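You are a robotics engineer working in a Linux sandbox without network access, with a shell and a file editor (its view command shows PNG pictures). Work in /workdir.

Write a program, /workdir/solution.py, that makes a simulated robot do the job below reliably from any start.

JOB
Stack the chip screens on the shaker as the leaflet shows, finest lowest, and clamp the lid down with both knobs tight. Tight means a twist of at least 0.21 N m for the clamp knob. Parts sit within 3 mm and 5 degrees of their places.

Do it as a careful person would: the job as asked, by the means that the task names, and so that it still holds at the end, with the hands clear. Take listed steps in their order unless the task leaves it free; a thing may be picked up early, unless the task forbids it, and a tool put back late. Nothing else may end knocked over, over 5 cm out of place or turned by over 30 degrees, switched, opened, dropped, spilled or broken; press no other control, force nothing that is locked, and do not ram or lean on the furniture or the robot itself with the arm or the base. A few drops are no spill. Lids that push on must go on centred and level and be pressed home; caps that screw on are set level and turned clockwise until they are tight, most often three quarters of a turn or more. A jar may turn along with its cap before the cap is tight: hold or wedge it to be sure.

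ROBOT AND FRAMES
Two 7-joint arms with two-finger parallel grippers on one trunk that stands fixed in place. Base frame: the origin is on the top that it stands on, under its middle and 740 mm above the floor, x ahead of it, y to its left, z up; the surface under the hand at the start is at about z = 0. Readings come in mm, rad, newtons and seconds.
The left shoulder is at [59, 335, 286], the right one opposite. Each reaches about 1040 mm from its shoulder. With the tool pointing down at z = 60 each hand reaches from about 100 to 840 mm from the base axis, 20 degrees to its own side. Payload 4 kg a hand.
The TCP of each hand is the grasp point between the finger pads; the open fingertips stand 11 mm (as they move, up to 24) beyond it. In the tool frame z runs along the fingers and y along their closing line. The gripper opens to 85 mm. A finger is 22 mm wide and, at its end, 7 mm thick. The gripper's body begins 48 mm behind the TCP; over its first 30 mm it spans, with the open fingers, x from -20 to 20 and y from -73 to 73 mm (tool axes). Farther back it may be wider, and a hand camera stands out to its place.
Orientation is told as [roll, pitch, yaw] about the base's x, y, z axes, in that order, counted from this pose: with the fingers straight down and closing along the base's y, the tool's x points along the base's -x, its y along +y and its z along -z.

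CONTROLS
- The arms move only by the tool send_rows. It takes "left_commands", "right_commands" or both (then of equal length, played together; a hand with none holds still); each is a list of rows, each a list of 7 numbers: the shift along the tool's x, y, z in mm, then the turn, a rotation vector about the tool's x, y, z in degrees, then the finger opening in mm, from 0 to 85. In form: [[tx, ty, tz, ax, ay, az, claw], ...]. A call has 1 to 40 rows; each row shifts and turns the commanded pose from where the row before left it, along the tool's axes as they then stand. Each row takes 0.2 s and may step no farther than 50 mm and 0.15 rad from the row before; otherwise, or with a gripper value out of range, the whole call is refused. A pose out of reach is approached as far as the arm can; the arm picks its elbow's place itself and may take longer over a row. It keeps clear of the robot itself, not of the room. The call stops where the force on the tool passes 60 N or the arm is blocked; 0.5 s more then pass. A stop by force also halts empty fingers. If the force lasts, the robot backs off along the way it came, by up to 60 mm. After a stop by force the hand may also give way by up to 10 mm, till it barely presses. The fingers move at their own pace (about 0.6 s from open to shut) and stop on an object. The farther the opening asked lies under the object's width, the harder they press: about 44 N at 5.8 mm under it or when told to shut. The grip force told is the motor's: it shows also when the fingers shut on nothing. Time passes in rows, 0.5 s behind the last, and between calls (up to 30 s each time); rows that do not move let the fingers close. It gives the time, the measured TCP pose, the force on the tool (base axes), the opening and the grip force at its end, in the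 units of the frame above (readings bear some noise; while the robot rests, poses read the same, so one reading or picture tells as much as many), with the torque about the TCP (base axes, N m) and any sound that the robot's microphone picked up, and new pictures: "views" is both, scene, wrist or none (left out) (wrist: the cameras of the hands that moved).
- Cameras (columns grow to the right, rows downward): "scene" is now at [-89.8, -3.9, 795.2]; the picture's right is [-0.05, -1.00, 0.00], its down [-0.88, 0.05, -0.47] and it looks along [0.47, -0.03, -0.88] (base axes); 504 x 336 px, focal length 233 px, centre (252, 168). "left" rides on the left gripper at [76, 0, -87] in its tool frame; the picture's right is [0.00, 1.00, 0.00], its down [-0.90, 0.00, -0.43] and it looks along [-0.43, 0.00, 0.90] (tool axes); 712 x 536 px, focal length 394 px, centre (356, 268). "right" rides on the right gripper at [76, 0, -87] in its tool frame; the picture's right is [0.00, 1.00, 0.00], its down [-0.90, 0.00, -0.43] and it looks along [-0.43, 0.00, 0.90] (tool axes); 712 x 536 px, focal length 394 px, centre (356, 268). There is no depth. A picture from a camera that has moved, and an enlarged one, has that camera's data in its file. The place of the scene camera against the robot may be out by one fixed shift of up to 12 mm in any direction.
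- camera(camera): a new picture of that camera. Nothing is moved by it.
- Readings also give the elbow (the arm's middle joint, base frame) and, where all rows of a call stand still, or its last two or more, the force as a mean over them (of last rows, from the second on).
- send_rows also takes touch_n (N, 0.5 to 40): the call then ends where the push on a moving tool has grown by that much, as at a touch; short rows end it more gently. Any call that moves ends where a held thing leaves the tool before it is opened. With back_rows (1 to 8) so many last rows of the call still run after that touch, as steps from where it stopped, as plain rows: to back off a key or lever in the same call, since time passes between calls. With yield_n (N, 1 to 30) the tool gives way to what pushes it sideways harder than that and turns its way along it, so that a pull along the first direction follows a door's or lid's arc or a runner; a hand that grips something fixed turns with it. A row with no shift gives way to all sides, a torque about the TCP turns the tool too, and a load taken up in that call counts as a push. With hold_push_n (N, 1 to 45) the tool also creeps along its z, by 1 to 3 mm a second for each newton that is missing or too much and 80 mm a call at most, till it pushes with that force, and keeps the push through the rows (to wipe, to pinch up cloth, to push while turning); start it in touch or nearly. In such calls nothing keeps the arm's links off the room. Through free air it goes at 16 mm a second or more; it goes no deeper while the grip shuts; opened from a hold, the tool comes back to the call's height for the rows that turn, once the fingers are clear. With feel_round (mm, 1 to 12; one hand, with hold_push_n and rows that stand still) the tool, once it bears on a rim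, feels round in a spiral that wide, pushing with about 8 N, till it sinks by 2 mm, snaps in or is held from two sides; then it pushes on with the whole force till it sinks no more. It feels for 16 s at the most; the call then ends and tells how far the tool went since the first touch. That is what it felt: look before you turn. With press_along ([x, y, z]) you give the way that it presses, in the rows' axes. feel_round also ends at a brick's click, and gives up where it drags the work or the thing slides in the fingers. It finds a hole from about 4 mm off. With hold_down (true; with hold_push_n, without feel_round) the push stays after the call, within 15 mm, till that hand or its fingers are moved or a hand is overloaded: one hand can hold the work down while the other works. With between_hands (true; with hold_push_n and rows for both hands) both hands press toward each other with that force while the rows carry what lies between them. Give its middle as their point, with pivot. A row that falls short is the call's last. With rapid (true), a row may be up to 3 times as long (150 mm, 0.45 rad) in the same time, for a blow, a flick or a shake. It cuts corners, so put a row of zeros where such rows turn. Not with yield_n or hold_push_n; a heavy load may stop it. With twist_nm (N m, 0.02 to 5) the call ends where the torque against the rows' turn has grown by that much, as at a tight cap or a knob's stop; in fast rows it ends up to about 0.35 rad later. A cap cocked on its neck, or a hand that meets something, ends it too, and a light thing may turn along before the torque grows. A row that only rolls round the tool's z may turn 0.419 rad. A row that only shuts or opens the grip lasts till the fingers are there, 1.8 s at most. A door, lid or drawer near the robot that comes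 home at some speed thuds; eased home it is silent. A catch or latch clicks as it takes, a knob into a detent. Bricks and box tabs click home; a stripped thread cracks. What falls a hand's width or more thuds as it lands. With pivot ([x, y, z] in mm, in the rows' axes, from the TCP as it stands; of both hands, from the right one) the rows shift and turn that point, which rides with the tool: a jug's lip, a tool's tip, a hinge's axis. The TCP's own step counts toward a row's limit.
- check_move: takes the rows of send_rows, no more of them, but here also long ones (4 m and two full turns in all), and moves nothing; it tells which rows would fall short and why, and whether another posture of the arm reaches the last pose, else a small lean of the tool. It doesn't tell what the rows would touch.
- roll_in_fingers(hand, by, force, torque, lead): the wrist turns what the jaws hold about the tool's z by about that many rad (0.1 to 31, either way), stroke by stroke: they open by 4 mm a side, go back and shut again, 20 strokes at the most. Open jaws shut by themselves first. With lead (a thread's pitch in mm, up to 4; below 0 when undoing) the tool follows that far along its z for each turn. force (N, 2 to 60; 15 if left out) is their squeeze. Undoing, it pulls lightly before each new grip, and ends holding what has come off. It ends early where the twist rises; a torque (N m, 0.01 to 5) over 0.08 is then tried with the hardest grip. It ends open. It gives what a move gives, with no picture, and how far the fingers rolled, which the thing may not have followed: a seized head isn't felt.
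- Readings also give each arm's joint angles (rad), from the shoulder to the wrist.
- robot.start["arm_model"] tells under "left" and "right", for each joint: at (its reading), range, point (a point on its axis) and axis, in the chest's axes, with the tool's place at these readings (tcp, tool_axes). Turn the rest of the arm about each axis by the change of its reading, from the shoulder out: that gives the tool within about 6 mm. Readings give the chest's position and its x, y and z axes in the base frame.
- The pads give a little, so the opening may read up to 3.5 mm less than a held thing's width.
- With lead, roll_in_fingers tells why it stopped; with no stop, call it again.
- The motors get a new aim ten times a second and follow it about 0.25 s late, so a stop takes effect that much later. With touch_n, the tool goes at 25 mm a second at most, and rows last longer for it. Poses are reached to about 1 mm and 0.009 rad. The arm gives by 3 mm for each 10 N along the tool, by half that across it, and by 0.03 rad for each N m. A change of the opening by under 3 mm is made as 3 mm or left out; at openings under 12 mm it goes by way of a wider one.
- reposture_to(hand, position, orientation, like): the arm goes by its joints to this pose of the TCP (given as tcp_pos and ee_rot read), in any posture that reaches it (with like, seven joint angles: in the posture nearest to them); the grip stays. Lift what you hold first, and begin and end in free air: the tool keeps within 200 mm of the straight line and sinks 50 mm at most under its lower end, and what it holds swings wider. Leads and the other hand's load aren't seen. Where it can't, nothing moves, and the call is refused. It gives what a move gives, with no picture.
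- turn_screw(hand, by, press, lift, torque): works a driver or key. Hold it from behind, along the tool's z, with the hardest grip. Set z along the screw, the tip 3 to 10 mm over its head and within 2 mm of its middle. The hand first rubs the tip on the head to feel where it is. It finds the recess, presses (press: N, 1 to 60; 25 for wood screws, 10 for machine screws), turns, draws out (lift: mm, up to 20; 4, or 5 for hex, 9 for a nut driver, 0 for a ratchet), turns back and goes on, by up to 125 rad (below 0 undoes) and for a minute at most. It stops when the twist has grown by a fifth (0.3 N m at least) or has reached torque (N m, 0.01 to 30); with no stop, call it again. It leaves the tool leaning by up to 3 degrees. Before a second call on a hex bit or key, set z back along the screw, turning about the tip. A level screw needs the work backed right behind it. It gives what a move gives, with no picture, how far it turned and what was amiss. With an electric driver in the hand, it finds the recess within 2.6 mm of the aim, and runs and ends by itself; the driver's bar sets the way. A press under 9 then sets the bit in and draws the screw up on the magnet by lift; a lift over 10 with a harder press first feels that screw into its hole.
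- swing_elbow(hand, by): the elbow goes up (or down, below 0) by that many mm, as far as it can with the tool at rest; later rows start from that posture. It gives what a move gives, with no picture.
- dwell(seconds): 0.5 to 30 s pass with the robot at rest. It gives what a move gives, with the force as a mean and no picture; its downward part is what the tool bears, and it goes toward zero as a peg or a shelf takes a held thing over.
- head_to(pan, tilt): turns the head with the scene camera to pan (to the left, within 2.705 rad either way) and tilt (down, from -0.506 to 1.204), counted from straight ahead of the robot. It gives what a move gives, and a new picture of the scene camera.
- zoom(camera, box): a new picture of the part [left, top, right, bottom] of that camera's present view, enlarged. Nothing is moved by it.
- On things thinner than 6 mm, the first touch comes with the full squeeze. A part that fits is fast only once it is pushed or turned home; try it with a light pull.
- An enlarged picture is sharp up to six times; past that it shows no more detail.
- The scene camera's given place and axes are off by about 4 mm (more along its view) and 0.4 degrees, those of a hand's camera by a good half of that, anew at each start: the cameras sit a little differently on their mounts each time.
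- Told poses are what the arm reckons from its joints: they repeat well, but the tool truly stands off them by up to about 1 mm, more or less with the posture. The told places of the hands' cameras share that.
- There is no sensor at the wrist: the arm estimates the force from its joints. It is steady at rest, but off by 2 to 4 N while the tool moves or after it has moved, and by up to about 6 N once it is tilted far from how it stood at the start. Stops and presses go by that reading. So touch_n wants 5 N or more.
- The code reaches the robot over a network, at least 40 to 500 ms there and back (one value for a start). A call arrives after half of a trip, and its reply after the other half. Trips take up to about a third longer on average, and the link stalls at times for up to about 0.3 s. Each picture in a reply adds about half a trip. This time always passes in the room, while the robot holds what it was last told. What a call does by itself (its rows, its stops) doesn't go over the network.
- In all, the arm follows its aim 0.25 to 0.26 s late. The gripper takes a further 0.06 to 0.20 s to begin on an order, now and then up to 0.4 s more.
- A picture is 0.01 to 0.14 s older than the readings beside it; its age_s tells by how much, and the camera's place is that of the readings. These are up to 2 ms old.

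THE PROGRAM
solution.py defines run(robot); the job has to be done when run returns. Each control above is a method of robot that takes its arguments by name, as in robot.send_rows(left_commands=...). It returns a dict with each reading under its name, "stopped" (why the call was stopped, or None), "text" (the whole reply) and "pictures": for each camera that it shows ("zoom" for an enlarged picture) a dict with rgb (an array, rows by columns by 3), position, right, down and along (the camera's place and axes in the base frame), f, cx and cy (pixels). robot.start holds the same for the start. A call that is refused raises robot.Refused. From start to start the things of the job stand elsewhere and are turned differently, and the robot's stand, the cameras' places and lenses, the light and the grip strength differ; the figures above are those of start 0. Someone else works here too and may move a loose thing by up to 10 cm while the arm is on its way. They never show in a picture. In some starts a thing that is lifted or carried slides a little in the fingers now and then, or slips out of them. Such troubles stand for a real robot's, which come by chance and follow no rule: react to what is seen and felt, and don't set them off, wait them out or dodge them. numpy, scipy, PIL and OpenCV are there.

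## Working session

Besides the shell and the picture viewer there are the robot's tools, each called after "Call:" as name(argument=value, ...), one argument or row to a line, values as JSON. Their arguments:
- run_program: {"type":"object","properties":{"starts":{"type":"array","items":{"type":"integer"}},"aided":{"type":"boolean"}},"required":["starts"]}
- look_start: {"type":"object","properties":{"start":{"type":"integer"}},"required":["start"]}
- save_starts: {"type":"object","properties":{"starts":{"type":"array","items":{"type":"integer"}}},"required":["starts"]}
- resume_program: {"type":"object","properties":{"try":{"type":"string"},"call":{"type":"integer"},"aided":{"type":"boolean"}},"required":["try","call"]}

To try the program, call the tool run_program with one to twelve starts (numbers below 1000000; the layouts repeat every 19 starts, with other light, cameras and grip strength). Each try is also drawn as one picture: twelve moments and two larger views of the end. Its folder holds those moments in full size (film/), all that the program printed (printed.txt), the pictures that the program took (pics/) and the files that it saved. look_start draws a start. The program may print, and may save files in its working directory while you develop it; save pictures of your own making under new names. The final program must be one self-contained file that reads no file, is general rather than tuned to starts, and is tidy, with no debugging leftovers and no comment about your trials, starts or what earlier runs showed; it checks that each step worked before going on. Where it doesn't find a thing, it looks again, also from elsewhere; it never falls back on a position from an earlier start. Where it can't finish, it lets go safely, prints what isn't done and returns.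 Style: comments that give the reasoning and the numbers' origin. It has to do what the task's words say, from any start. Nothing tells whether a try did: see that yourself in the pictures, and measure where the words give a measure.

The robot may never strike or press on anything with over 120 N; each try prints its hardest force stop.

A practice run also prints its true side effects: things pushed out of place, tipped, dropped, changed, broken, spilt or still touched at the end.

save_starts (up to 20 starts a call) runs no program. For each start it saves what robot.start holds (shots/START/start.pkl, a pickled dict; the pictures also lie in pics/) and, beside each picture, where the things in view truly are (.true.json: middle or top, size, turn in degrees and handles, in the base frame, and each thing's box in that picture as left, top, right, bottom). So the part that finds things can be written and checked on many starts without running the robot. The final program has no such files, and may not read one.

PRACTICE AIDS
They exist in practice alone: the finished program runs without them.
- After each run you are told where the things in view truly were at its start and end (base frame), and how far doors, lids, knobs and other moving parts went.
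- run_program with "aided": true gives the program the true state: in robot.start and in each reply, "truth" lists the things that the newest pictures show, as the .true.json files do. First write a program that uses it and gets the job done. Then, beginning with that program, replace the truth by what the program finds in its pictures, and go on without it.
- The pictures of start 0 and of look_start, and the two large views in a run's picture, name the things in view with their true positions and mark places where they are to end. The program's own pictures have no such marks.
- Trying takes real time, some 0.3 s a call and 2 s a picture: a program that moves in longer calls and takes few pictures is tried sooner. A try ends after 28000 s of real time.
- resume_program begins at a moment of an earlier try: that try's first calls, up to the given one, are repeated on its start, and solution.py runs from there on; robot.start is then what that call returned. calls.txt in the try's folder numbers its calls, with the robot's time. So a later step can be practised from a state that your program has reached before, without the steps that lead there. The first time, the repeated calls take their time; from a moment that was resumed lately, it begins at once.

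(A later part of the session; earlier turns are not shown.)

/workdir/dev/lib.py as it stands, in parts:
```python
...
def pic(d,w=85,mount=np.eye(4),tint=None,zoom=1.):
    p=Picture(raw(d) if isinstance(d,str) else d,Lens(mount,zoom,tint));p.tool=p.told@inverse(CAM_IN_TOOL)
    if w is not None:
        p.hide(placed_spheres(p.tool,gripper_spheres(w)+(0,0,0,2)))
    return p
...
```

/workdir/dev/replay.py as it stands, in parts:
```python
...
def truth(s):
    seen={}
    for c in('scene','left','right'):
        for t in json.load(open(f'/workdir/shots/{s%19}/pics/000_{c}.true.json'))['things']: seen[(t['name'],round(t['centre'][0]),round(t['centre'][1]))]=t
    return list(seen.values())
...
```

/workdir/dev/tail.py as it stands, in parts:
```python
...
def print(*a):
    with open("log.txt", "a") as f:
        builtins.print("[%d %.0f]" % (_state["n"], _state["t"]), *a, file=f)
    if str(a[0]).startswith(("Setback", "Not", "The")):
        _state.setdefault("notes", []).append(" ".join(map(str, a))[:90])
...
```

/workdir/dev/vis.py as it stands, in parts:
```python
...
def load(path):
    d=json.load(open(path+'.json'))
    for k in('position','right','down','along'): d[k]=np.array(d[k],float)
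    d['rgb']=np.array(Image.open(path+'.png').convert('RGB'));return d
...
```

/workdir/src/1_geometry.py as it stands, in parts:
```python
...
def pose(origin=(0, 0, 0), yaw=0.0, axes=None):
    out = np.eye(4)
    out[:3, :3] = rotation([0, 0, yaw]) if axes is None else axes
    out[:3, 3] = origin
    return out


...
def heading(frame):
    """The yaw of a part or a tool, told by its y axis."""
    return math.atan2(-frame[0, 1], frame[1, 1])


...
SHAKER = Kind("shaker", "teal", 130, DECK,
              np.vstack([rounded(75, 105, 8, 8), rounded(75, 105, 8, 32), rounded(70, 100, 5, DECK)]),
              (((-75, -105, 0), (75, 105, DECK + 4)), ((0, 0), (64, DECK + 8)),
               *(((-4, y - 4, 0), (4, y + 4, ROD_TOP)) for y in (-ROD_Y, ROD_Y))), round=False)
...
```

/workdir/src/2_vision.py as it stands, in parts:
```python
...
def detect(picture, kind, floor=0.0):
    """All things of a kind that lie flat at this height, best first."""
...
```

```bash
cd /workdir && cat dev/lib.py dev/replay.py; ls runs | tail -12; cat runs/015_start2/log.txt | cut -c1-220 | head -120
```

```text
import sys,json,glob,pickle,types,time
import numpy as np
from PIL import Image
src=''.join(open(f).read() for f in sorted(glob.glob('/workdir/src/[0-9]_*.py')))
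S=types.ModuleType('S');sys.modules['S']=S;exec(compile(src,'solution.py','exec'),S.__dict__)
globals().update({k:v for k,v in S.__dict__.items() if not k.startswith('__')})
np.set_printoptions(precision=2,suppress=True,linewidth=170)
def raw(path):
    d=json.load(open(path+'.json'))
    for k in('position','right','down','along'): d[k]=np.array(d[k],float)
    d['rgb']=np.array(Image.open(path+'.png').convert('RGB'));return d
CAM_IN_TOOL=pose(CAMERA,axes=Rotation.from_matrix(np.array([[0,1,0],[-.9023,0,-.4311],[-.4311,0,.9023]]).T).as_matrix())
def pic(d,w=85,mount=np.eye(4),tint=None,zoom=1.):
    p=Picture(raw(d) if isinstance(d,str) else d,Lens(mount,zoom,tint));p.tool=p.told@inverse(CAM_IN_TOOL)
    if w is not None:
        p.hide(placed_spheres(p.tool,gripper_spheres(w)+(0,0,0,2)))
    return p
def overlay(p,items,out,scale=1,crop=None):
    im=p.rgb.copy();im[p.clear<.5]=im[p.clear<.5]*.7+(60,0,60);im=cv2.resize(im,None,fx=scale,fy=scale,interpolation=cv2.INTER_CUBIC).clip(0,255).astype(np.uint8)
    for k,T in items:
        pts=k.outline if hasattr(k,'outline') else k
        for u,v in (silhouette(p,carried(T,pts))[1]+.5)*scale:
            if abs(u)<5e3 and abs(v)<5e3: cv2.circle(im,(int(u),int(v)),1 if scale>1 else 0,(255,0,255),-1)
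    if crop: im=im[crop[1]*scale:crop[3]*scale,crop[0]*scale:crop[2]*scale]
    Image.fromarray(im).save(out)
TRUE={'catch pan':'catch pan','lid':'screen lid','washer':'nylon washer','knob':'clamp knob'}
import sys,re,os;sys.path.insert(0,'/workdir/dev')
from lib import *
def truth(s):
    seen={}
    for c in('scene','left','right'):
        for t in json.load(open(f'/workdir/shots/{s%19}/pics/000_{c}.true.json'))['things']: seen[(t['name'],round(t['centre'][0]),round(t['centre'][1]))]=t
    return list(seen.values())
def lens_of(run):
    l=[l for l in open(run+'/log.txt') if 'calibrated' in l][-1];a=[np.array(x.split(),float) for x in re.findall(r'\[([^\]]*)\]',l)]
    return Lens(pose(a[1],axes=rotation(a[2]/1000)),float(re.search(r'\] (\d\.\d+) \[',l).group(1)))
def pics(run):
    L={'right':lens_of(run),'left':Lens()}
    for f in sorted(glob.glob(run+'/pics/*.png'),key=lambda f:int(os.path.basename(f).split('_')[0])):
        side=f.split('_')[-1][:-4]
        if side not in L: continue
        p=Picture(raw(f[:-4]),L[side]);L[side].tint=p.tint;p.tool=p.told@inverse(CAM_IN_TOOL);p.name=os.path.basename(f)[:-4];p.side=side
        for w in(85,45,20): p.hide(placed_spheres(p.tool,gripper_spheres(w)+(0,0,0,2))) if w==85 or p.tool[2,3]<125 else 0
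        yield p
009_start1
010_start1
011_start1
012_start1
013_start1
014_start1
015_start0
015_start2
015_start3
015_start4
015_start5
015_start6
[13 43] calibrated [ 2.04  0.84 -1.17] [ 1.9  2.9 -0.4] 1.0007 [415.2 -85. ] 0.0003 0.2 6
[15 50] found [('shaker', 415.0, -85.0), ('leaflet', 540.0, -285.0), ('catch pan', 525.0, 324.0), ('blue screen', 209.0, -506.0), ('green screen', 176.0, 48.0), ('yellow screen', 404.0, -555.0), ('red screen', 264.0, 329
[15 50]    relay left 0 [525. 324.] [410. 170.]
[29 79]    grip catch pan 3.9 [-0.1  1.4 -0.7] [-0.  -0.1  0.1] s0.88 v0.40 e0.06
[29 79]    grip catch pan 3.9 [-0.2  1.6 -0.2] [-0.2 -0.3 -2.8] s0.91 v0.41 e0.09
[36 88]    grip catch pan 3.9 [ 0.2 -0.  -0.2] [-0.1 -0.1 -0.2] s0.99 v0.40 e0.04
[36 88]    grip catch pan 3.9 [ 0.2 -0.1 -0.2] [-0.1 -0.  -1. ] s0.99 v0.41 e0.04
[41 97]    set down catch pan (0, 0) 0.8 [ 0.2 -0.3] [0.1 1.2 0.9]
[44 101] fit catch pan [410.4 171.2] 0  tool yaw -90 -90
[60 136]    grip catch pan 3.7 [ 0.4 -0.2  0. ] [ 0.  -0.   0.1] s0.98 v0.43 e0.08
[60 136]    grip catch pan 3.7 [ 0.3 -0.2  0.2] [ 0.1 -0.2 -2.9] s0.97 v0.43 e0.06
[67 146]    grip catch pan 3.7 [-0.1  0.3 -0.5] [-0.4 -0.1  0.3] s0.87 v0.42 e0.08
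[67 146]    grip catch pan 3.7 [-0.2  0.5 -0.2] [-0.8 -0.1 -2.2] s0.85 v0.43 e0.08
[72 155]    set down catch pan (0, 0) 0.1 [-0.4  0.4] [ 0.6 -0.2  2. ]
[75 159]    inspect catch pan [0.2 0.3 0.9] [ 0. -0.  0.] s0.98 v0.90 e0.10
[85 182] fit blue screen [ 209.6 -505.3] 177 [ 0. -1. -1. -1.] tool yaw 87 -90
[98 202]    grip blue screen 3.9 [-0.3  0.1  0. ] [ 0.1 -0.2 -0.1] s0.76 v0.44 e0.04
[98 202]    grip blue screen 3.9 [-0.3  0.1  0.1] [ 0.1 -0.4 -2.4] s0.79 v0.43 e0.08
[98 202]    mesh -0.0008995488752553782
[105 216]    grip blue screen 3.9 [ 1.1 -0.6 -0.1] [-0.  -0.1 -0.2] s0.90 v0.44 e0.16
[105 216]    grip blue screen 3.9 [ 1.1 -0.6 -0.1] [-0.  -0.2  1. ] s0.89 v0.44 e0.16
[105 216]    mesh -0.005500265276759631
[110 225]    set down blue screen (0, 0) 0.4 [0.7 0.1] [ 2.7 -0.4  1.5]
[113 229]    inspect blue screen [ 0.6 -0.3  0.6] [ 0.  -0.1 -0.3] s0.97 v0.89 e0.15
[123 263] fit green screen [172.2  44.2] -5 [ 1.  0. -1. -1.] tool yaw -110 -105
[137 296]    grip green screen 3.9 [-0.8 -0.5 -0.1] [ 0.1 -0.  -0.5] s0.69 v0.39 e0.04
[137 296]    grip green screen 3.9 [-0.8 -0.4 -0.2] [-0.  -0.2 -0.8] s0.69 v0.39 e0.04
[137 296]    mesh -0.009960602785048173
[144 307]    grip green screen 3.9 [-0.   0.3  0.2] [-0.2 -0.1 -0.2] s0.82 v0.38 e0.12
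[144 307]    grip green screen 3.9 [-0.1  0.5 -0.1] [-0.5 -0.2  2.3] s0.82 v0.39 e0.12
[144 307]    mesh 0.007100935277724256
[149 316]    set down green screen (0, 0) 0.1 [-0.5  0.1] [ 2.7 -0.2  1.5]
[152 319]    inspect green screen [-0.2 -0.1  0.4] [-0.  -0.1  0.1] s0.95 v0.90 e0.14
[154 325] fit yellow screen [ 404.3 -555. ] -77 [ 1. -1.  0.  0.] tool yaw 178 -105
[167 347]    grip yellow screen 3.9 [-0.2 -2.2  0.4] [ 0.3 -0.  -0.1] s1.00 v0.43 e0.05
[167 347]    grip yellow screen 3.9 [-0.2 -2.2  0.3] [0.4 0.  0.4] s1.00 v0.43 e0.05
[167 347]    mesh -0.006793060314070002
[174 359]    grip yellow screen 3.9 [ 0.7 -0.  -0.1] [ 0.  -0.2 -0.4] s1.00 v0.44 e0.06
[174 359]    grip yellow screen 3.9 [ 0.8 -0.3 -0.4] [ 0.4 -0.1 -0.6] s1.00 v0.44 e0.05
[174 359]    mesh -0.0024418505228208953
[177 366]    set down yellow screen (0, 0) 0.2 [0.6 0.5] [ 3.1 -0.4  3.2]
[180 369]    inspect yellow screen [0.5 0.7 0.7] [-0.2  0.1 -0.3] s1.00 v0.90 e0.09
[184 382] no way for the right hand
[186 388] fit red screen [263.5 325.8] 6 [ 0. -1.  0. -1.] tool yaw 156 150
[202 416]    grip red screen 3.7 [-0.9  0.   0.4] [-0.3  0.1 -0.4] s1.00 v0.39 e0.12
[202 416]    grip red screen 3.7 [-1.1 -0.1  0.7] [-0.2 -0.1 -2.1] s1.00 v0.39 e0.12
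[202 416]    mesh 0.01725027884732411
[209 428]    grip red screen 3.7 [ 0.2  0.1 -0.1] [0.1 0.  0.1] s0.98 v0.39 e0.16
[209 428]    grip red screen 3.7 [-0.2 -0.6  1.5] [ 1.  -1.1  0.6] s0.98 v0.40 e0.15
[209 428]    mesh 6.0323505720693395e-05
[214 437]    set down red screen (0, 0) 0.2 [1.1 0.2] [ 3.3 -1.4  1.2]
[217 440]    inspect red screen [1.4 0.1 0.4] [-0.1 -0.1 -0.2] s1.00 v0.90 e0.11
[217 440] fit lid [ 423.6 -315. ] 0  tool yaw 120 120
[230 462]    grip lid 26.0 [0.  1.2 0.1] [-0.1  0.  -0.2] s1.00 v0.60 e0.05
[230 462]    grip lid 26.0 [0.  1.2 0.1] [-0.1  0.  -0.3] s1.00 v0.60 e0.05
[237 474]    grip lid 26.0 [ 0.2 -0.5  0.1] [0.  0.2 0. ] s1.00 v0.61 e0.07
[237 474]    grip lid 26.0 [ 0.3 -0.4  0.1] [0.  0.3 0.5] s1.00 v0.61 e0.06
[242 484]    set down lid (0, 0) -0.3 [-0.5  0.2] [ 2.4 -0.8  3.4]
[245 487]    inspect lid [-0.2 -0.1  0.1] [-0.1  0.  -0. ] s0.97 v0.90 e0.12
[245 487] fit clamp bar [ 265.1 -171.6] 7  tool yaw -83 -90
[258 508]    grip clamp bar 26.0 [ 0.1 -0.6  0.7] [-0.1 -1.4 -0.2] s0.81 v0.53 e0.22
[258 508]    grip clamp bar 26.0 [-0.8  0.5 -0.1] [-3.1 -2.5 -0.8] s0.82 v0.52 e0.31
[265 519]    grip clamp bar 26.0 [ 0.  -0.1 -0.2] [0.  0.9 0.2] s0.78 v0.50 e0.20
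[265 519]    grip clamp bar 26.0 [-1.2  0.8 -0.5] [-5.1  1.6  0.1] s0.78 v0.51 e0.22
[270 531]    set down clamp bar (0, 0) -0.4 [0.4 0.4] [ 1.6 -1.5  1.6]
[273 534]    inspect clamp bar [ 0.7 -0.4 -1.1] [-0.3 -0.   0.1] s0.81 v1.00 e0.18
[273 534] fit washer [387.3  69.1] 0  tool yaw -120 -90
[286 552]    grip washer 23.2 [ 0.5 -0.5 -0.1] [-0.  -0.2  0. ] s1.00 v0.55 e0.06
[286 552]    grip washer 23.2 [-0.2 -0.5  0.8] [-0.3 -3.2  0. ] s1.00 v0.56 e0.03
[293 564]    grip washer 23.2 [ 0.2  0.1 -0.1] [-0.  -0.1  0.1] s1.00 v0.56 e0.04
[293 564]    grip washer 23.2 [-0.2  0.1  0.5] [ 0.  -1.8  0.1] s1.00 v0.56 e0.04
[298 575]    set down washer (0, 0) 0.5 [-0.   0.2] [ 1.8 -1.3  2.4]
[301 579]    inspect washer [-0.1  0.1 -0.1] [ 0. -0.  0.] s0.89 v1.00 e0.13
[301 579] fit washer [564.4  35.1] 0  tool yaw -90 -90
[314 598]    grip washer 23.2 [ 0.3 -0.5 -0.1] [-0.  -0.1  0. ] s1.00 v0.55 e0.03
[314 598]    grip washer 23.2 [ 0.6 -0.5 -0.5] [-0.4  0.1  0. ] s1.00 v0.54 e0.03
[318 604]    grip washer 22.8 [-0.2  0.  -0.1] [-0.  -0.1  0.1] s1.00 v0.55 e0.03
[318 604]    grip washer 22.8 [-0.2  0.  -0.1] [-0.3 -0.5  0.2] s1.00 v0.54 e0.03
[321 613]    set down washer (0, 0) -0.1 [-0.3  0.2] [ 3.3 -0.7  1.6]
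[324 616]    inspect washer [0.  0.3 0.2] [-0.  -0.1  0. ] s0.87 v1.00 e0.18
[324 616]    relay left 0.15 [ 149. -265.] [230. -70.]
[340 647]    grip knob 32.9 [-0.6  0.   0.9] [ 0. -0. -0.] s1.00 v0.67 e0.06
[340 647]    grip knob 32.9 [-0.6 -0.   1. ] [ 0.1 -0.1  0.1] s1.00 v0.67 e0.06
[347 656]    grip knob 32.9 [-0.5  0.3  0.2] [-0.   0.  -0.2] s1.00 v0.67 e0.06
[347 656]    grip knob 32.9 [-0.2  0.3 -0.2] [-0.2  0.8 -0.5] s1.00 v0.65 e0.05
[352 664]    set down knob (0, 0) -0.6 [ 0.3 -0.4] [-0.1  2.9  3.5]
[355 668] fit knob [231.2 -71.2] -39  tool yaw -99 -90
[369 695]    grip knob 33.1 [-0.9 -0.5  0.4] [ 0.   0.2 -0.5] s1.00 v0.63 e0.10
[369 695]    grip knob 33.1 [-2.  -0.6  1.5] [ 0.5 -0.8 -0.2] s1.00 v0.62 e0.06
[376 705]    grip knob 33.1 [-0.2  0.   0.4] [-0.   0.1 -0.1] s0.99 v0.61 e0.09
[376 705]    grip knob 33.1 [-1.  -0.   1.1] [ 0.3 -0.3  0.1] s1.00 v0.62 e0.06
[381 714]    set down knob (0, 0) 6.5 [-0.4 -0.3] [ 2.9 -2.2  0.9]
[382 768]    rolled 2.0 None 232.0 [ 415.3 -167.2  265.2] [0.25, 0.09, -0.02] 768.0 -1.721
[387 837]    rolled 2.0 None 229.5 [ 414.9 -166.9  262.4] [0.45, 0.15, -0.01] 836.7 -1.721
[392 860]    rolled 0.37 None 229.0 [ 415.1 -167.2  262. ] [0.38, -0.01, -0.05] 860.1 -1.801
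[398 867]    inspect knob [0.  0.1 1.1] [-0.2  0.1 -1.4] s0.80 v1.00 e0.23
[398 867]    relay left 0.3 [  83. -248.] [170. -40.]
[416 900]    grip knob 32.9 [-1.6 -0.   0.9] [-0.  -0.   0.4] s1.00 v0.66 e0.10
[416 900]    grip knob 32.9 [-1.8 -0.   1.1] [-0.   0.4  0.6] s1.00 v0.67 e0.09
[423 909]    grip knob 32.9 [-0.4 -0.5 -0. ] [-0.   0.   0.1] s1.00 v0.65 e0.09
[423 909]    grip knob 32.9 [-0.6 -0.5  0.2] [ 0.4 -0.1 -0. ] s1.00 v0.67 e0.10
[428 918]    set down knob (0, 0) -0.5 [-0.2 -0.1] [0.6 0.3 1.9]
[431 921] fit knob [171.5 -39. ] -23  tool yaw -83 -90
[445 951]    grip knob 32.9 [-0.4  0.2  0.4] [-0.   0.2  0. ] s1.00 v0.61 e0.11
[445 951]    grip knob 32.9 [-1.6  0.2  1.6] [-0.4 -0.8  0.4] s1.00 v0.61 e0.06
[452 961]    grip knob 32.9 [-0.1  0.2  0.2] [-0.   0.2 -0.1] s0.55 v0.61 e0.11
[452 961]    grip knob 32.9 [-0.4  0.2  0.6] [-0.   0.7  0.2] s0.58 v0.61 e0.09
[457 970]    set down knob (0, 0) 6.6 [-0.2 -0.2] [ 2.6 -1.5  0.4]
[458 1022]    rolled 2.0 None 232.1 [415.   -3.3 264.3] [0.12, 0.12, -0.2] 1022.2 -2.103
[463 1089]    rolled 2.0 None 229.6 [415.2  -2.9 262.9] [0.18, 0.3, 0.05] 1088.7 -2.093
[465 1108]    rolled 0.5 None 229.0 [415.2  -3.1 261.1] [0.54, -0.03, -0.06] 1107.7 -3.058
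[471 1115]    inspect knob [-0.1  0.1  0.6] [-0.4 -0.3 -0.4] s1.00 v1.00 e0.14
[473 1119]    inspect knob [0.3 0.2 0.9] [-0.6  0.7 -0.4] s0.92 v1.00 e0.17
[479 1150]    rolled 0.67 None 228.2 [ 414.9 -167.2  260.4] [0.23, 0.07, -0.04] 1150.0 -2.011
[485 1157]    inspect knob [0.1 0.  1. ] [-0.1  0.2  0.1] s0.78 v1.00 e0.23
[487 1161]    inspect knob [0.2 0.2 1.1] [-0.3  0.3 -0.9] s1.00 v1.00 e0.21
[493 1190]    rolled 0.67 None 228.2 [414.9  -3.5 259.3] [0.27, 0.24, -0.03] 1190.5 -2.114
[499 1197]    inspect knob [ 0.1 -0.   0.9] [-0.   0.1  0.4] s1.00 v1.00 e0.17
[501 1200]    inspect knob [0.2 0.2 1. ] [-0.3  0.7  1.3] s0.92 v1.00 e0.21
[507 1231]    rolled 0.67 None 227.3 [ 415.3 -167.1  260.1] [0.22, 0.35, 0.11] 1230.9 -1.988
```

View /workdir/start0/pics/000_scene.png

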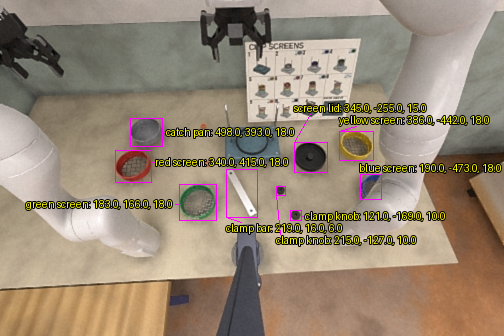

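```bash
cd /workdir && python3 - <<'E'
import sys;sys.path.insert(0,'dev')
from replay import *
print(truth(0)[0])
for s in range(19):
    T=truth(s)
    print(s,' '.join('%s(%d,%d)'%(t['name'].split()[0][:3] if t['name'].split()[0] not in('clamp','screen','nylon') else t['name'].split()[1][:3],t['centre'][0],t['centre'][1]) for t in sorted(T,key=lambda t:t['name'])))
d=pickle.load(open('shots/0/start.pkl','rb'));print(d.keys());print(np.array(d['arm_model']['right']['range']))
E
for s in 0 3 4 5 6; do echo == $s; grep -v "grip \|mesh\|inspect\|set down" runs/015_start$s/log.txt | cut -c1-150 | uniq -f2 | tail -7; done
```

```text
{'name': 'catch pan', 'centre': [498.0, 393.0, 18.0], 'size': [120.0, 120.0, 36.0], 'yaw': 77.0, 'tilt': 0, 'foot_top_z': [0.0, 36.0], 'box': [587, 193, 691, 281]}
0 blu(190,-473) cat(498,393) bar(219,16) kno(215,-127) kno(121,-169) gre(183,166) was(345,144) was(527,166) red(340,415) lid(345,-255) yel(386,-442)
1 blu(193,-586) cat(546,64) bar(200,-118) kno(120,-253) kno(301,-330) gre(304,16) lea(634,-385) was(284,-251) was(318,-115) red(207,220) lid(428,-377) yel(400,-574)
2 blu(210,-506) cat(519,327) bar(266,-169) kno(149,-265) kno(84,-248) gre(172,44) was(564,35) was(387,69) red(264,327) lid(424,-315) yel(405,-555)
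3 blu(296,-289) cat(540,435) bar(148,-140) kno(261,-103) kno(119,36) gre(218,164) was(446,204) was(432,279) red(362,408) lid(457,-221) yel(390,-464)
4 blu(224,-377) cat(519,401) bar(268,14) kno(172,-100) kno(116,-17) gre(132,132) was(453,186) was(576,117) red(237,390) lid(314,-172) yel(430,-371)
5 blu(207,-347) cat(463,305) bar(99,-158) kno(278,-82) kno(332,-246) gre(227,65) lea(634,-185) was(305,192) was(180,263) red(361,499) lid(450,-205) yel(400,-425)
6 blu(189,-668) cat(430,108) bar(260,-285) kno(314,-419) kno(173,-240) gre(319,-75) lea(623,-465) was(439,-88) was(204,-190) red(227,158) lid(429,-477) yel(414,-660)
7 blu(123,-461) cat(413,272) bar(152,-67) kno(265,-445) kno(291,-296) gre(429,51) was(522,-133) was(296,-156) red(230,192) lid(413,-413) yel(373,-579)
8 blu(212,-599) cat(458,-89) bar(192,-280) kno(251,-277) kno(206,-469) gre(45,-157) lea(584,-535) was(473,-249) was(235,-418) red(250,148) lid(403,-520) yel(399,-666)
9 blu(248,-304) cat(411,499) bar(222,-99) kno(234,179) kno(72,-231) gre(526,296) lea(584,-135) was(491,164) red(224,384) lid(395,-139) yel(393,-289)
10 blu(177,-435) cat(497,253) bar(118,-88) kno(267,-89) kno(200,-247) gre(323,154) was(568,77) was(418,66) red(173,163) lid(345,-318) yel(387,-489)
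11 blu(288,-531) cat(532,253) bar(232,-323) kno(189,100) kno(417,-574) gre(341,149) lea(634,-285) was(489,130) was(539,17) red(176,212) lid(390,-271) yel(442,-413)
12 blu(288,-466) cat(476,169) bar(186,-134) kno(202,-224) kno(245,-297) gre(194,50) lea(634,-285) was(563,-29) was(284,153) red(394,397) lid(425,-282) yel(456,-445)
13 blu(132,-582) cat(244,239) bar(205,-311) kno(262,-147) kno(162,-106) gre(320,10) was(223,-81) was(430,-3) red(156,43) lid(419,-403) yel(350,-583)
14 blu(242,-408) cat(369,482) bar(181,84) kno(210,-44) kno(224,-137) gre(363,282) lea(634,-135) was(580,369) was(248,264) red(198,378) lid(358,-119) yel(419,-294)
15 blu(143,-451) cat(509,206) bar(164,-42) kno(263,-306) kno(196,-321) gre(313,159) lea(579,-274) was(283,56) was(81,135) red(266,334) lid(394,-304) yel(389,-551)
16 blu(121,-462) cat(573,74) bar(201,-281) kno(285,-488) gre(284,-94) was(425,-123) was(90,-164) red(165,137) lid(379,-480) yel(395,-694)
17 blu(121,-661) cat(387,-45) bar(207,-382) kno(310,-502) gre(336,-192) lea(634,-585) was(623,-320) was(554,-320) red(114,-116) lid(451,-581) yel(279,-644)
18 blu(229,-474) cat(483,346) bar(555,102) kno(228,-81) kno(177,-313) gre(358,154) lea(623,-319) was(549,-66) was(319,-104) red(130,172) lid(301,-296) yel(438,-466)
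dict_keys(['stopped', 'text', 't', 'left_tcp_pos', 'left_ee_rot', 'left_force', 'left_torque', 'left_gripper_width', 'left_finger_force', 'left_joint angles', 'left_elbow', 'right_tcp_pos', 'right_ee_rot', 'right_force', 'right_torque', 'right_gripper_width', 'right_finger_force', 'right_joint angles', 'right_elbow', 'chest position', 'chest axes', 'head pan, tilt', 'pictures', 'arm_model'])
[[-3.05  3.05]
 [-2.2   2.2 ]
 [-3.05  3.05]
 [ 0.03  2.53]
 [-3.05  3.05]
 [-2.04  2.04]
 [-3.05  3.05]]
== 0
[14 37] calibrated [ 0.51  1.93 -6.77] [-0.3  0.7  0.1] 1.003 [415.82 -34.45] 0.0006 0.24 6
[14 37] found [('shaker', 416.0, -34.0), ('leaflet', 541.0, -234.0), ('catch pan', 496.0, 385.0), ('blue screen', 193.0, -464.0), ('green screen', 192
[14 37] Setback: no hand can take the catch pan
[16 47] Not finished: too many setbacks
== 3
[206 379] fit red screen [321.2 230.7] -174 [ 0. -1. -1. -1.] tool yaw -39 135
[206 379] Setback: no way for the right hand
[206 379] fit red screen [321.2 230.7] -174 [ 0. -1. -1. -1.] tool yaw -39 135
[206 379] Setback: no way for the right hand
[206 379] fit red screen [321.2 230.7] -174 [ 0. -1. -1. -1.] tool yaw -39 135
[206 379] Setback: no way for the right hand
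[206 379] Not finished: too many setbacks
== 4
[79 153]    relay left 0.15 [ 225. -376.] [260. 200.]
[79 153] Setback: no way for the left hand
[79 153]    relay left 0.15 [ 225. -376.] [260. 200.]
[79 153] Setback: no way for the left hand
[79 153]    relay left 0.15 [ 225. -376.] [260. 200.]
[79 153] Setback: no way for the left hand
[79 153] Not finished: too many setbacks
== 5
[14 44] calibrated [ 0.63 -1.92 -5.85] [-0.  -1.1 -1.4] 1.0063 [416.07  15.4 ] 0.0002 0.27 6
[14 44] found [('shaker', 416.0, 15.0), ('leaflet', 540.0, -188.0), ('catch pan', 464.0, 303.0), ('blue screen', 211.0, -344.0), ('green screen', 232.
[14 44] fit catch pan [464.  302.9] 0  tool yaw -60 -90
[50 98] Setback: no hand can take the blue screen
[53 106] Not finished: too many setbacks
== 6
[191 343]    relay left 0 [ 259. -286.] [290. -10.]
[191 343] Setback: no way for the left hand
[191 343]    relay left 0 [ 259. -286.] [290. -10.]
[191 343] Setback: no way for the left hand
[191 343]    relay left 0 [ 259. -286.] [290. -10.]
[191 343] Setback: no way for the left hand
[191 343] Not finished: too many setbacks
```

```bash
cd /workdir && cat > /tmp/lay.py <<'E'
import sys;sys.path.insert(0,'/workdir/dev')
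from replay import *
out={}
for s in range(19):
    d=pickle.load(open(f'/workdir/shots/{s}/start.pkl','rb'))
    r=[]
    for c in('right','left','scene'):
        p=pic(d['pictures'][c],85 if c!='scene' else None)
        r+=[(c[0],f.pose[:2,3].round(),round(heading(f.pose),2),round(f.in_view,2)) for f in detect(p,SHAKER)]
    lea=[(t['centre'],t['yaw']) for t in truth(s) if t['name'].startswith('lea')]
    print(s,r,lea,d['right_tcp_pos'],d['left_tcp_pos'])
E
python3 /tmp/lay.py | sed 's/array//g'
```

```text
0 [('r', ([414., -33.]), 0.0, np.float64(1.0)), ('s', ([427., -32.]), -0.0, np.float64(1.0))] [] [376.2, -0.4, 442.1] [430.5, 515.9, 371.2]
1 [('r', ([ 413., -183.]), -0.0, np.float64(1.0)), ('l', ([ 415., -183.]), -0.0, np.float64(1.0)), ('s', ([ 408., -187.]), 0.0, np.float64(1.0))] [([634.0, -385.0, 133.0], -90.0)] [450.5, -305.4, 371.4] [366.6, 83.3, 378.3]
2 [('r', ([416., -89.]), -0.0, np.float64(1.0)), ('l', ([415., -86.]), -0.0, np.float64(1.0)), ('s', ([400., -86.]), -0.0, np.float64(1.0))] [] [366.4, -86.3, 441.8] [332.6, 175.0, 416.4]
3 [('r', ([414.,  13.]), 0.0, np.float64(1.0)), ('s', ([412.,   0.]), -0.01, np.float64(1.0))] [] [370.0, 66.8, 435.1] [341.3, 422.7, 422.0]
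4 [('r', ([419.,  18.]), 0.0, np.float64(1.0)), ('s', ([422.,  22.]), -0.01, np.float64(1.0))] [] [376.1, -7.5, 401.2] [419.9, 465.4, 402.7]
5 [('r', ([419.,  15.]), -0.0, np.float64(1.0)), ('l', ([415.,   8.]), 0.0, np.float64(1.0)), ('s', ([429.,  26.]), 0.01, np.float64(1.0))] [([634.0, -185.0, 133.0], -90.0)] [374.9, -34.4, 356.9] [288.7, 241.1, 443.0]
6 [('r', ([ 413., -284.]), -0.0, np.float64(1.0)), ('l', ([ 417., -286.]), -0.0, np.float64(0.6)), ('s', ([ 412., -283.]), -0.03, np.float64(1.0))] [([623.0, -465.0, 133.0], -88.0)] [462.7, -456.7, 362.4] [459.0, 29.7, 366.3]
7 [('r', ([ 416., -180.]), -0.0, np.float64(1.0)), ('l', ([ 416., -185.]), 0.0, np.float64(1.0))] [] [334.8, -171.4, 428.5] [353.7, 129.5, 444.5]
8 [('r', ([ 366., -336.]), -0.0, np.float64(1.0))] [([584.0, -535.0, 133.0], -90.0)] [355.2, -412.0, 449.1] [458.7, -33.3, 413.3]
9 [('r', ([366.,  64.]), 0.0, np.float64(0.62)), ('s', ([376.,  77.]), -0.0, np.float64(1.0))] [([584.0, -135.0, 133.0], -90.0)] [459.6, -14.9, 385.3] [430.4, 456.5, 377.0]
10 [('r', ([416., -85.]), 0.01, np.float64(1.0)), ('s', ([420., -84.]), 0.0, np.float64(1.0))] [] [368.5, -77.7, 393.7] [380.4, 258.2, 366.0]
11 [('r', ([415., -85.]), -0.0, np.float64(1.0)), ('l', ([415., -86.]), -0.0, np.float64(1.0)), ('s', ([395., -85.]), -0.0, np.float64(1.0))] [([634.0, -285.0, 133.0], -90.0)] [319.7, -198.5, 397.6] [360.6, 105.9, 410.5]
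12 [('r', ([416., -86.]), -0.0, np.float64(1.0)), ('l', ([419., -84.]), -0.0, np.float64(1.0)), ('s', ([400., -86.]), 0.01, np.float64(1.0))] [([634.0, -285.0, 133.0], -90.0)] [360.4, -106.4, 375.6] [332.2, 176.8, 374.0]
13 [('r', ([ 415., -188.]), -0.0, np.float64(1.0)), ('l', ([ 416., -189.]), -0.0, np.float64(0.93)), ('s', ([ 407., -195.]), -0.0, np.float64(1.0))] [] [325.5, -189.3, 462.4] [365.8, 91.5, 378.3]
14 [('r', ([418.,  65.]), 0.0, np.float64(1.0)), ('l', ([419.,  65.]), -0.0, np.float64(0.9)), ('s', ([404.,  69.]), -0.01, np.float64(1.0))] [([634.0, -135.0, 133.0], -90.0)] [375.3, 28.8, 333.7] [345.3, 419.5, 450.2]
15 [('r', ([365., -87.]), 0.01, np.float64(0.64)), ('l', ([364., -85.]), -0.0, np.float64(1.0)), ('s', ([356., -76.]), 0.0, np.float64(1.0))] [([579.0, -274.0, 133.0], -91.0)] [454.5, -69.2, 382.0] [309.0, 215.5, 460.1]
16 [('r', ([ 412., -282.]), -0.0, np.float64(1.0)), ('l', ([ 413., -286.]), 0.0, np.float64(1.0)), ('s', ([ 411., -301.]), -0.0, np.float64(1.0))] [] [326.8, -433.4, 444.4] [456.6, -51.3, 421.2]
17 [('r', ([ 416., -380.]), 0.0, np.float64(1.0)), ('l', ([ 415., -385.]), -0.01, np.float64(0.66))] [([634.0, -585.0, 133.0], -90.0)] [428.7, -514.2, 353.9] [456.1, -57.8, 407.9]
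18 [('r', ([411., -86.]), -0.0, np.float64(1.0)), ('s', ([424., -91.]), -0.01, np.float64(1.0))] [([623.0, -319.0, 133.0], -90.0)] [432.7, -155.7, 361.5] [398.0, 229.5, 365.9]
```

```bash
cd /workdir && tail -n +121 runs/015_start2/log.txt | grep -v inspect | cut -c1-240; ls runs/015_start2; tail -3 runs/015_start2/calls.txt | cut -c1-300
```

```text
[520 1270]    rolled 0.67 None 227.3 [415.4  -2.6 259.6] [0.26, 0.22, 0.05] 1270.1 -2.112
[534 1308]    stop: roll_in_fingers it turns too hard, or the strokes slip, at about 0.29 N m
[534 1308]    rolled 0.31 it turns too hard, or the strokes slip, at about 0.29 N m 227.0 [ 415.3 -167.3  258.9] [0.2, 0.4, -0.02] 1308.1 -2.882
[534 1308] Setback: turning a knob: it turns too hard, or the strokes slip, at about 0.29 N m
[543 1350]    stop: roll_in_fingers the twist at the wrist rose to the torque asked for
[543 1350]    rolled 0.14 the twist at the wrist rose to the torque asked for 226.8 [ 414.7 -167.4  259. ] [0.32, 0.46, -0.06] 1349.6 -0.672
[555 1404]    stop: roll_in_fingers the twist at the wrist rose to the torque asked for
[555 1404]    rolled 0.38 the twist at the wrist rose to the torque asked for 226.9 [415.4  -3.1 259.2] [0.1, 0.2, -0.06] 1403.5 -0.499
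[569 1434]    stop: roll_in_fingers the twist at the wrist rose to the torque asked for
[569 1434]    rolled 0.0 the twist at the wrist rose to the torque asked for 226.8 [ 414.  -166.4  259.2] [0.21, 0.29, 0.04] 1434.4 -0.885
calls.txt
film
film.png
log.txt
pics
printed.txt
solution.py
573 1439.3 s send_rows
574 1441.2 s send_rows
575 1441.5 s camera
```

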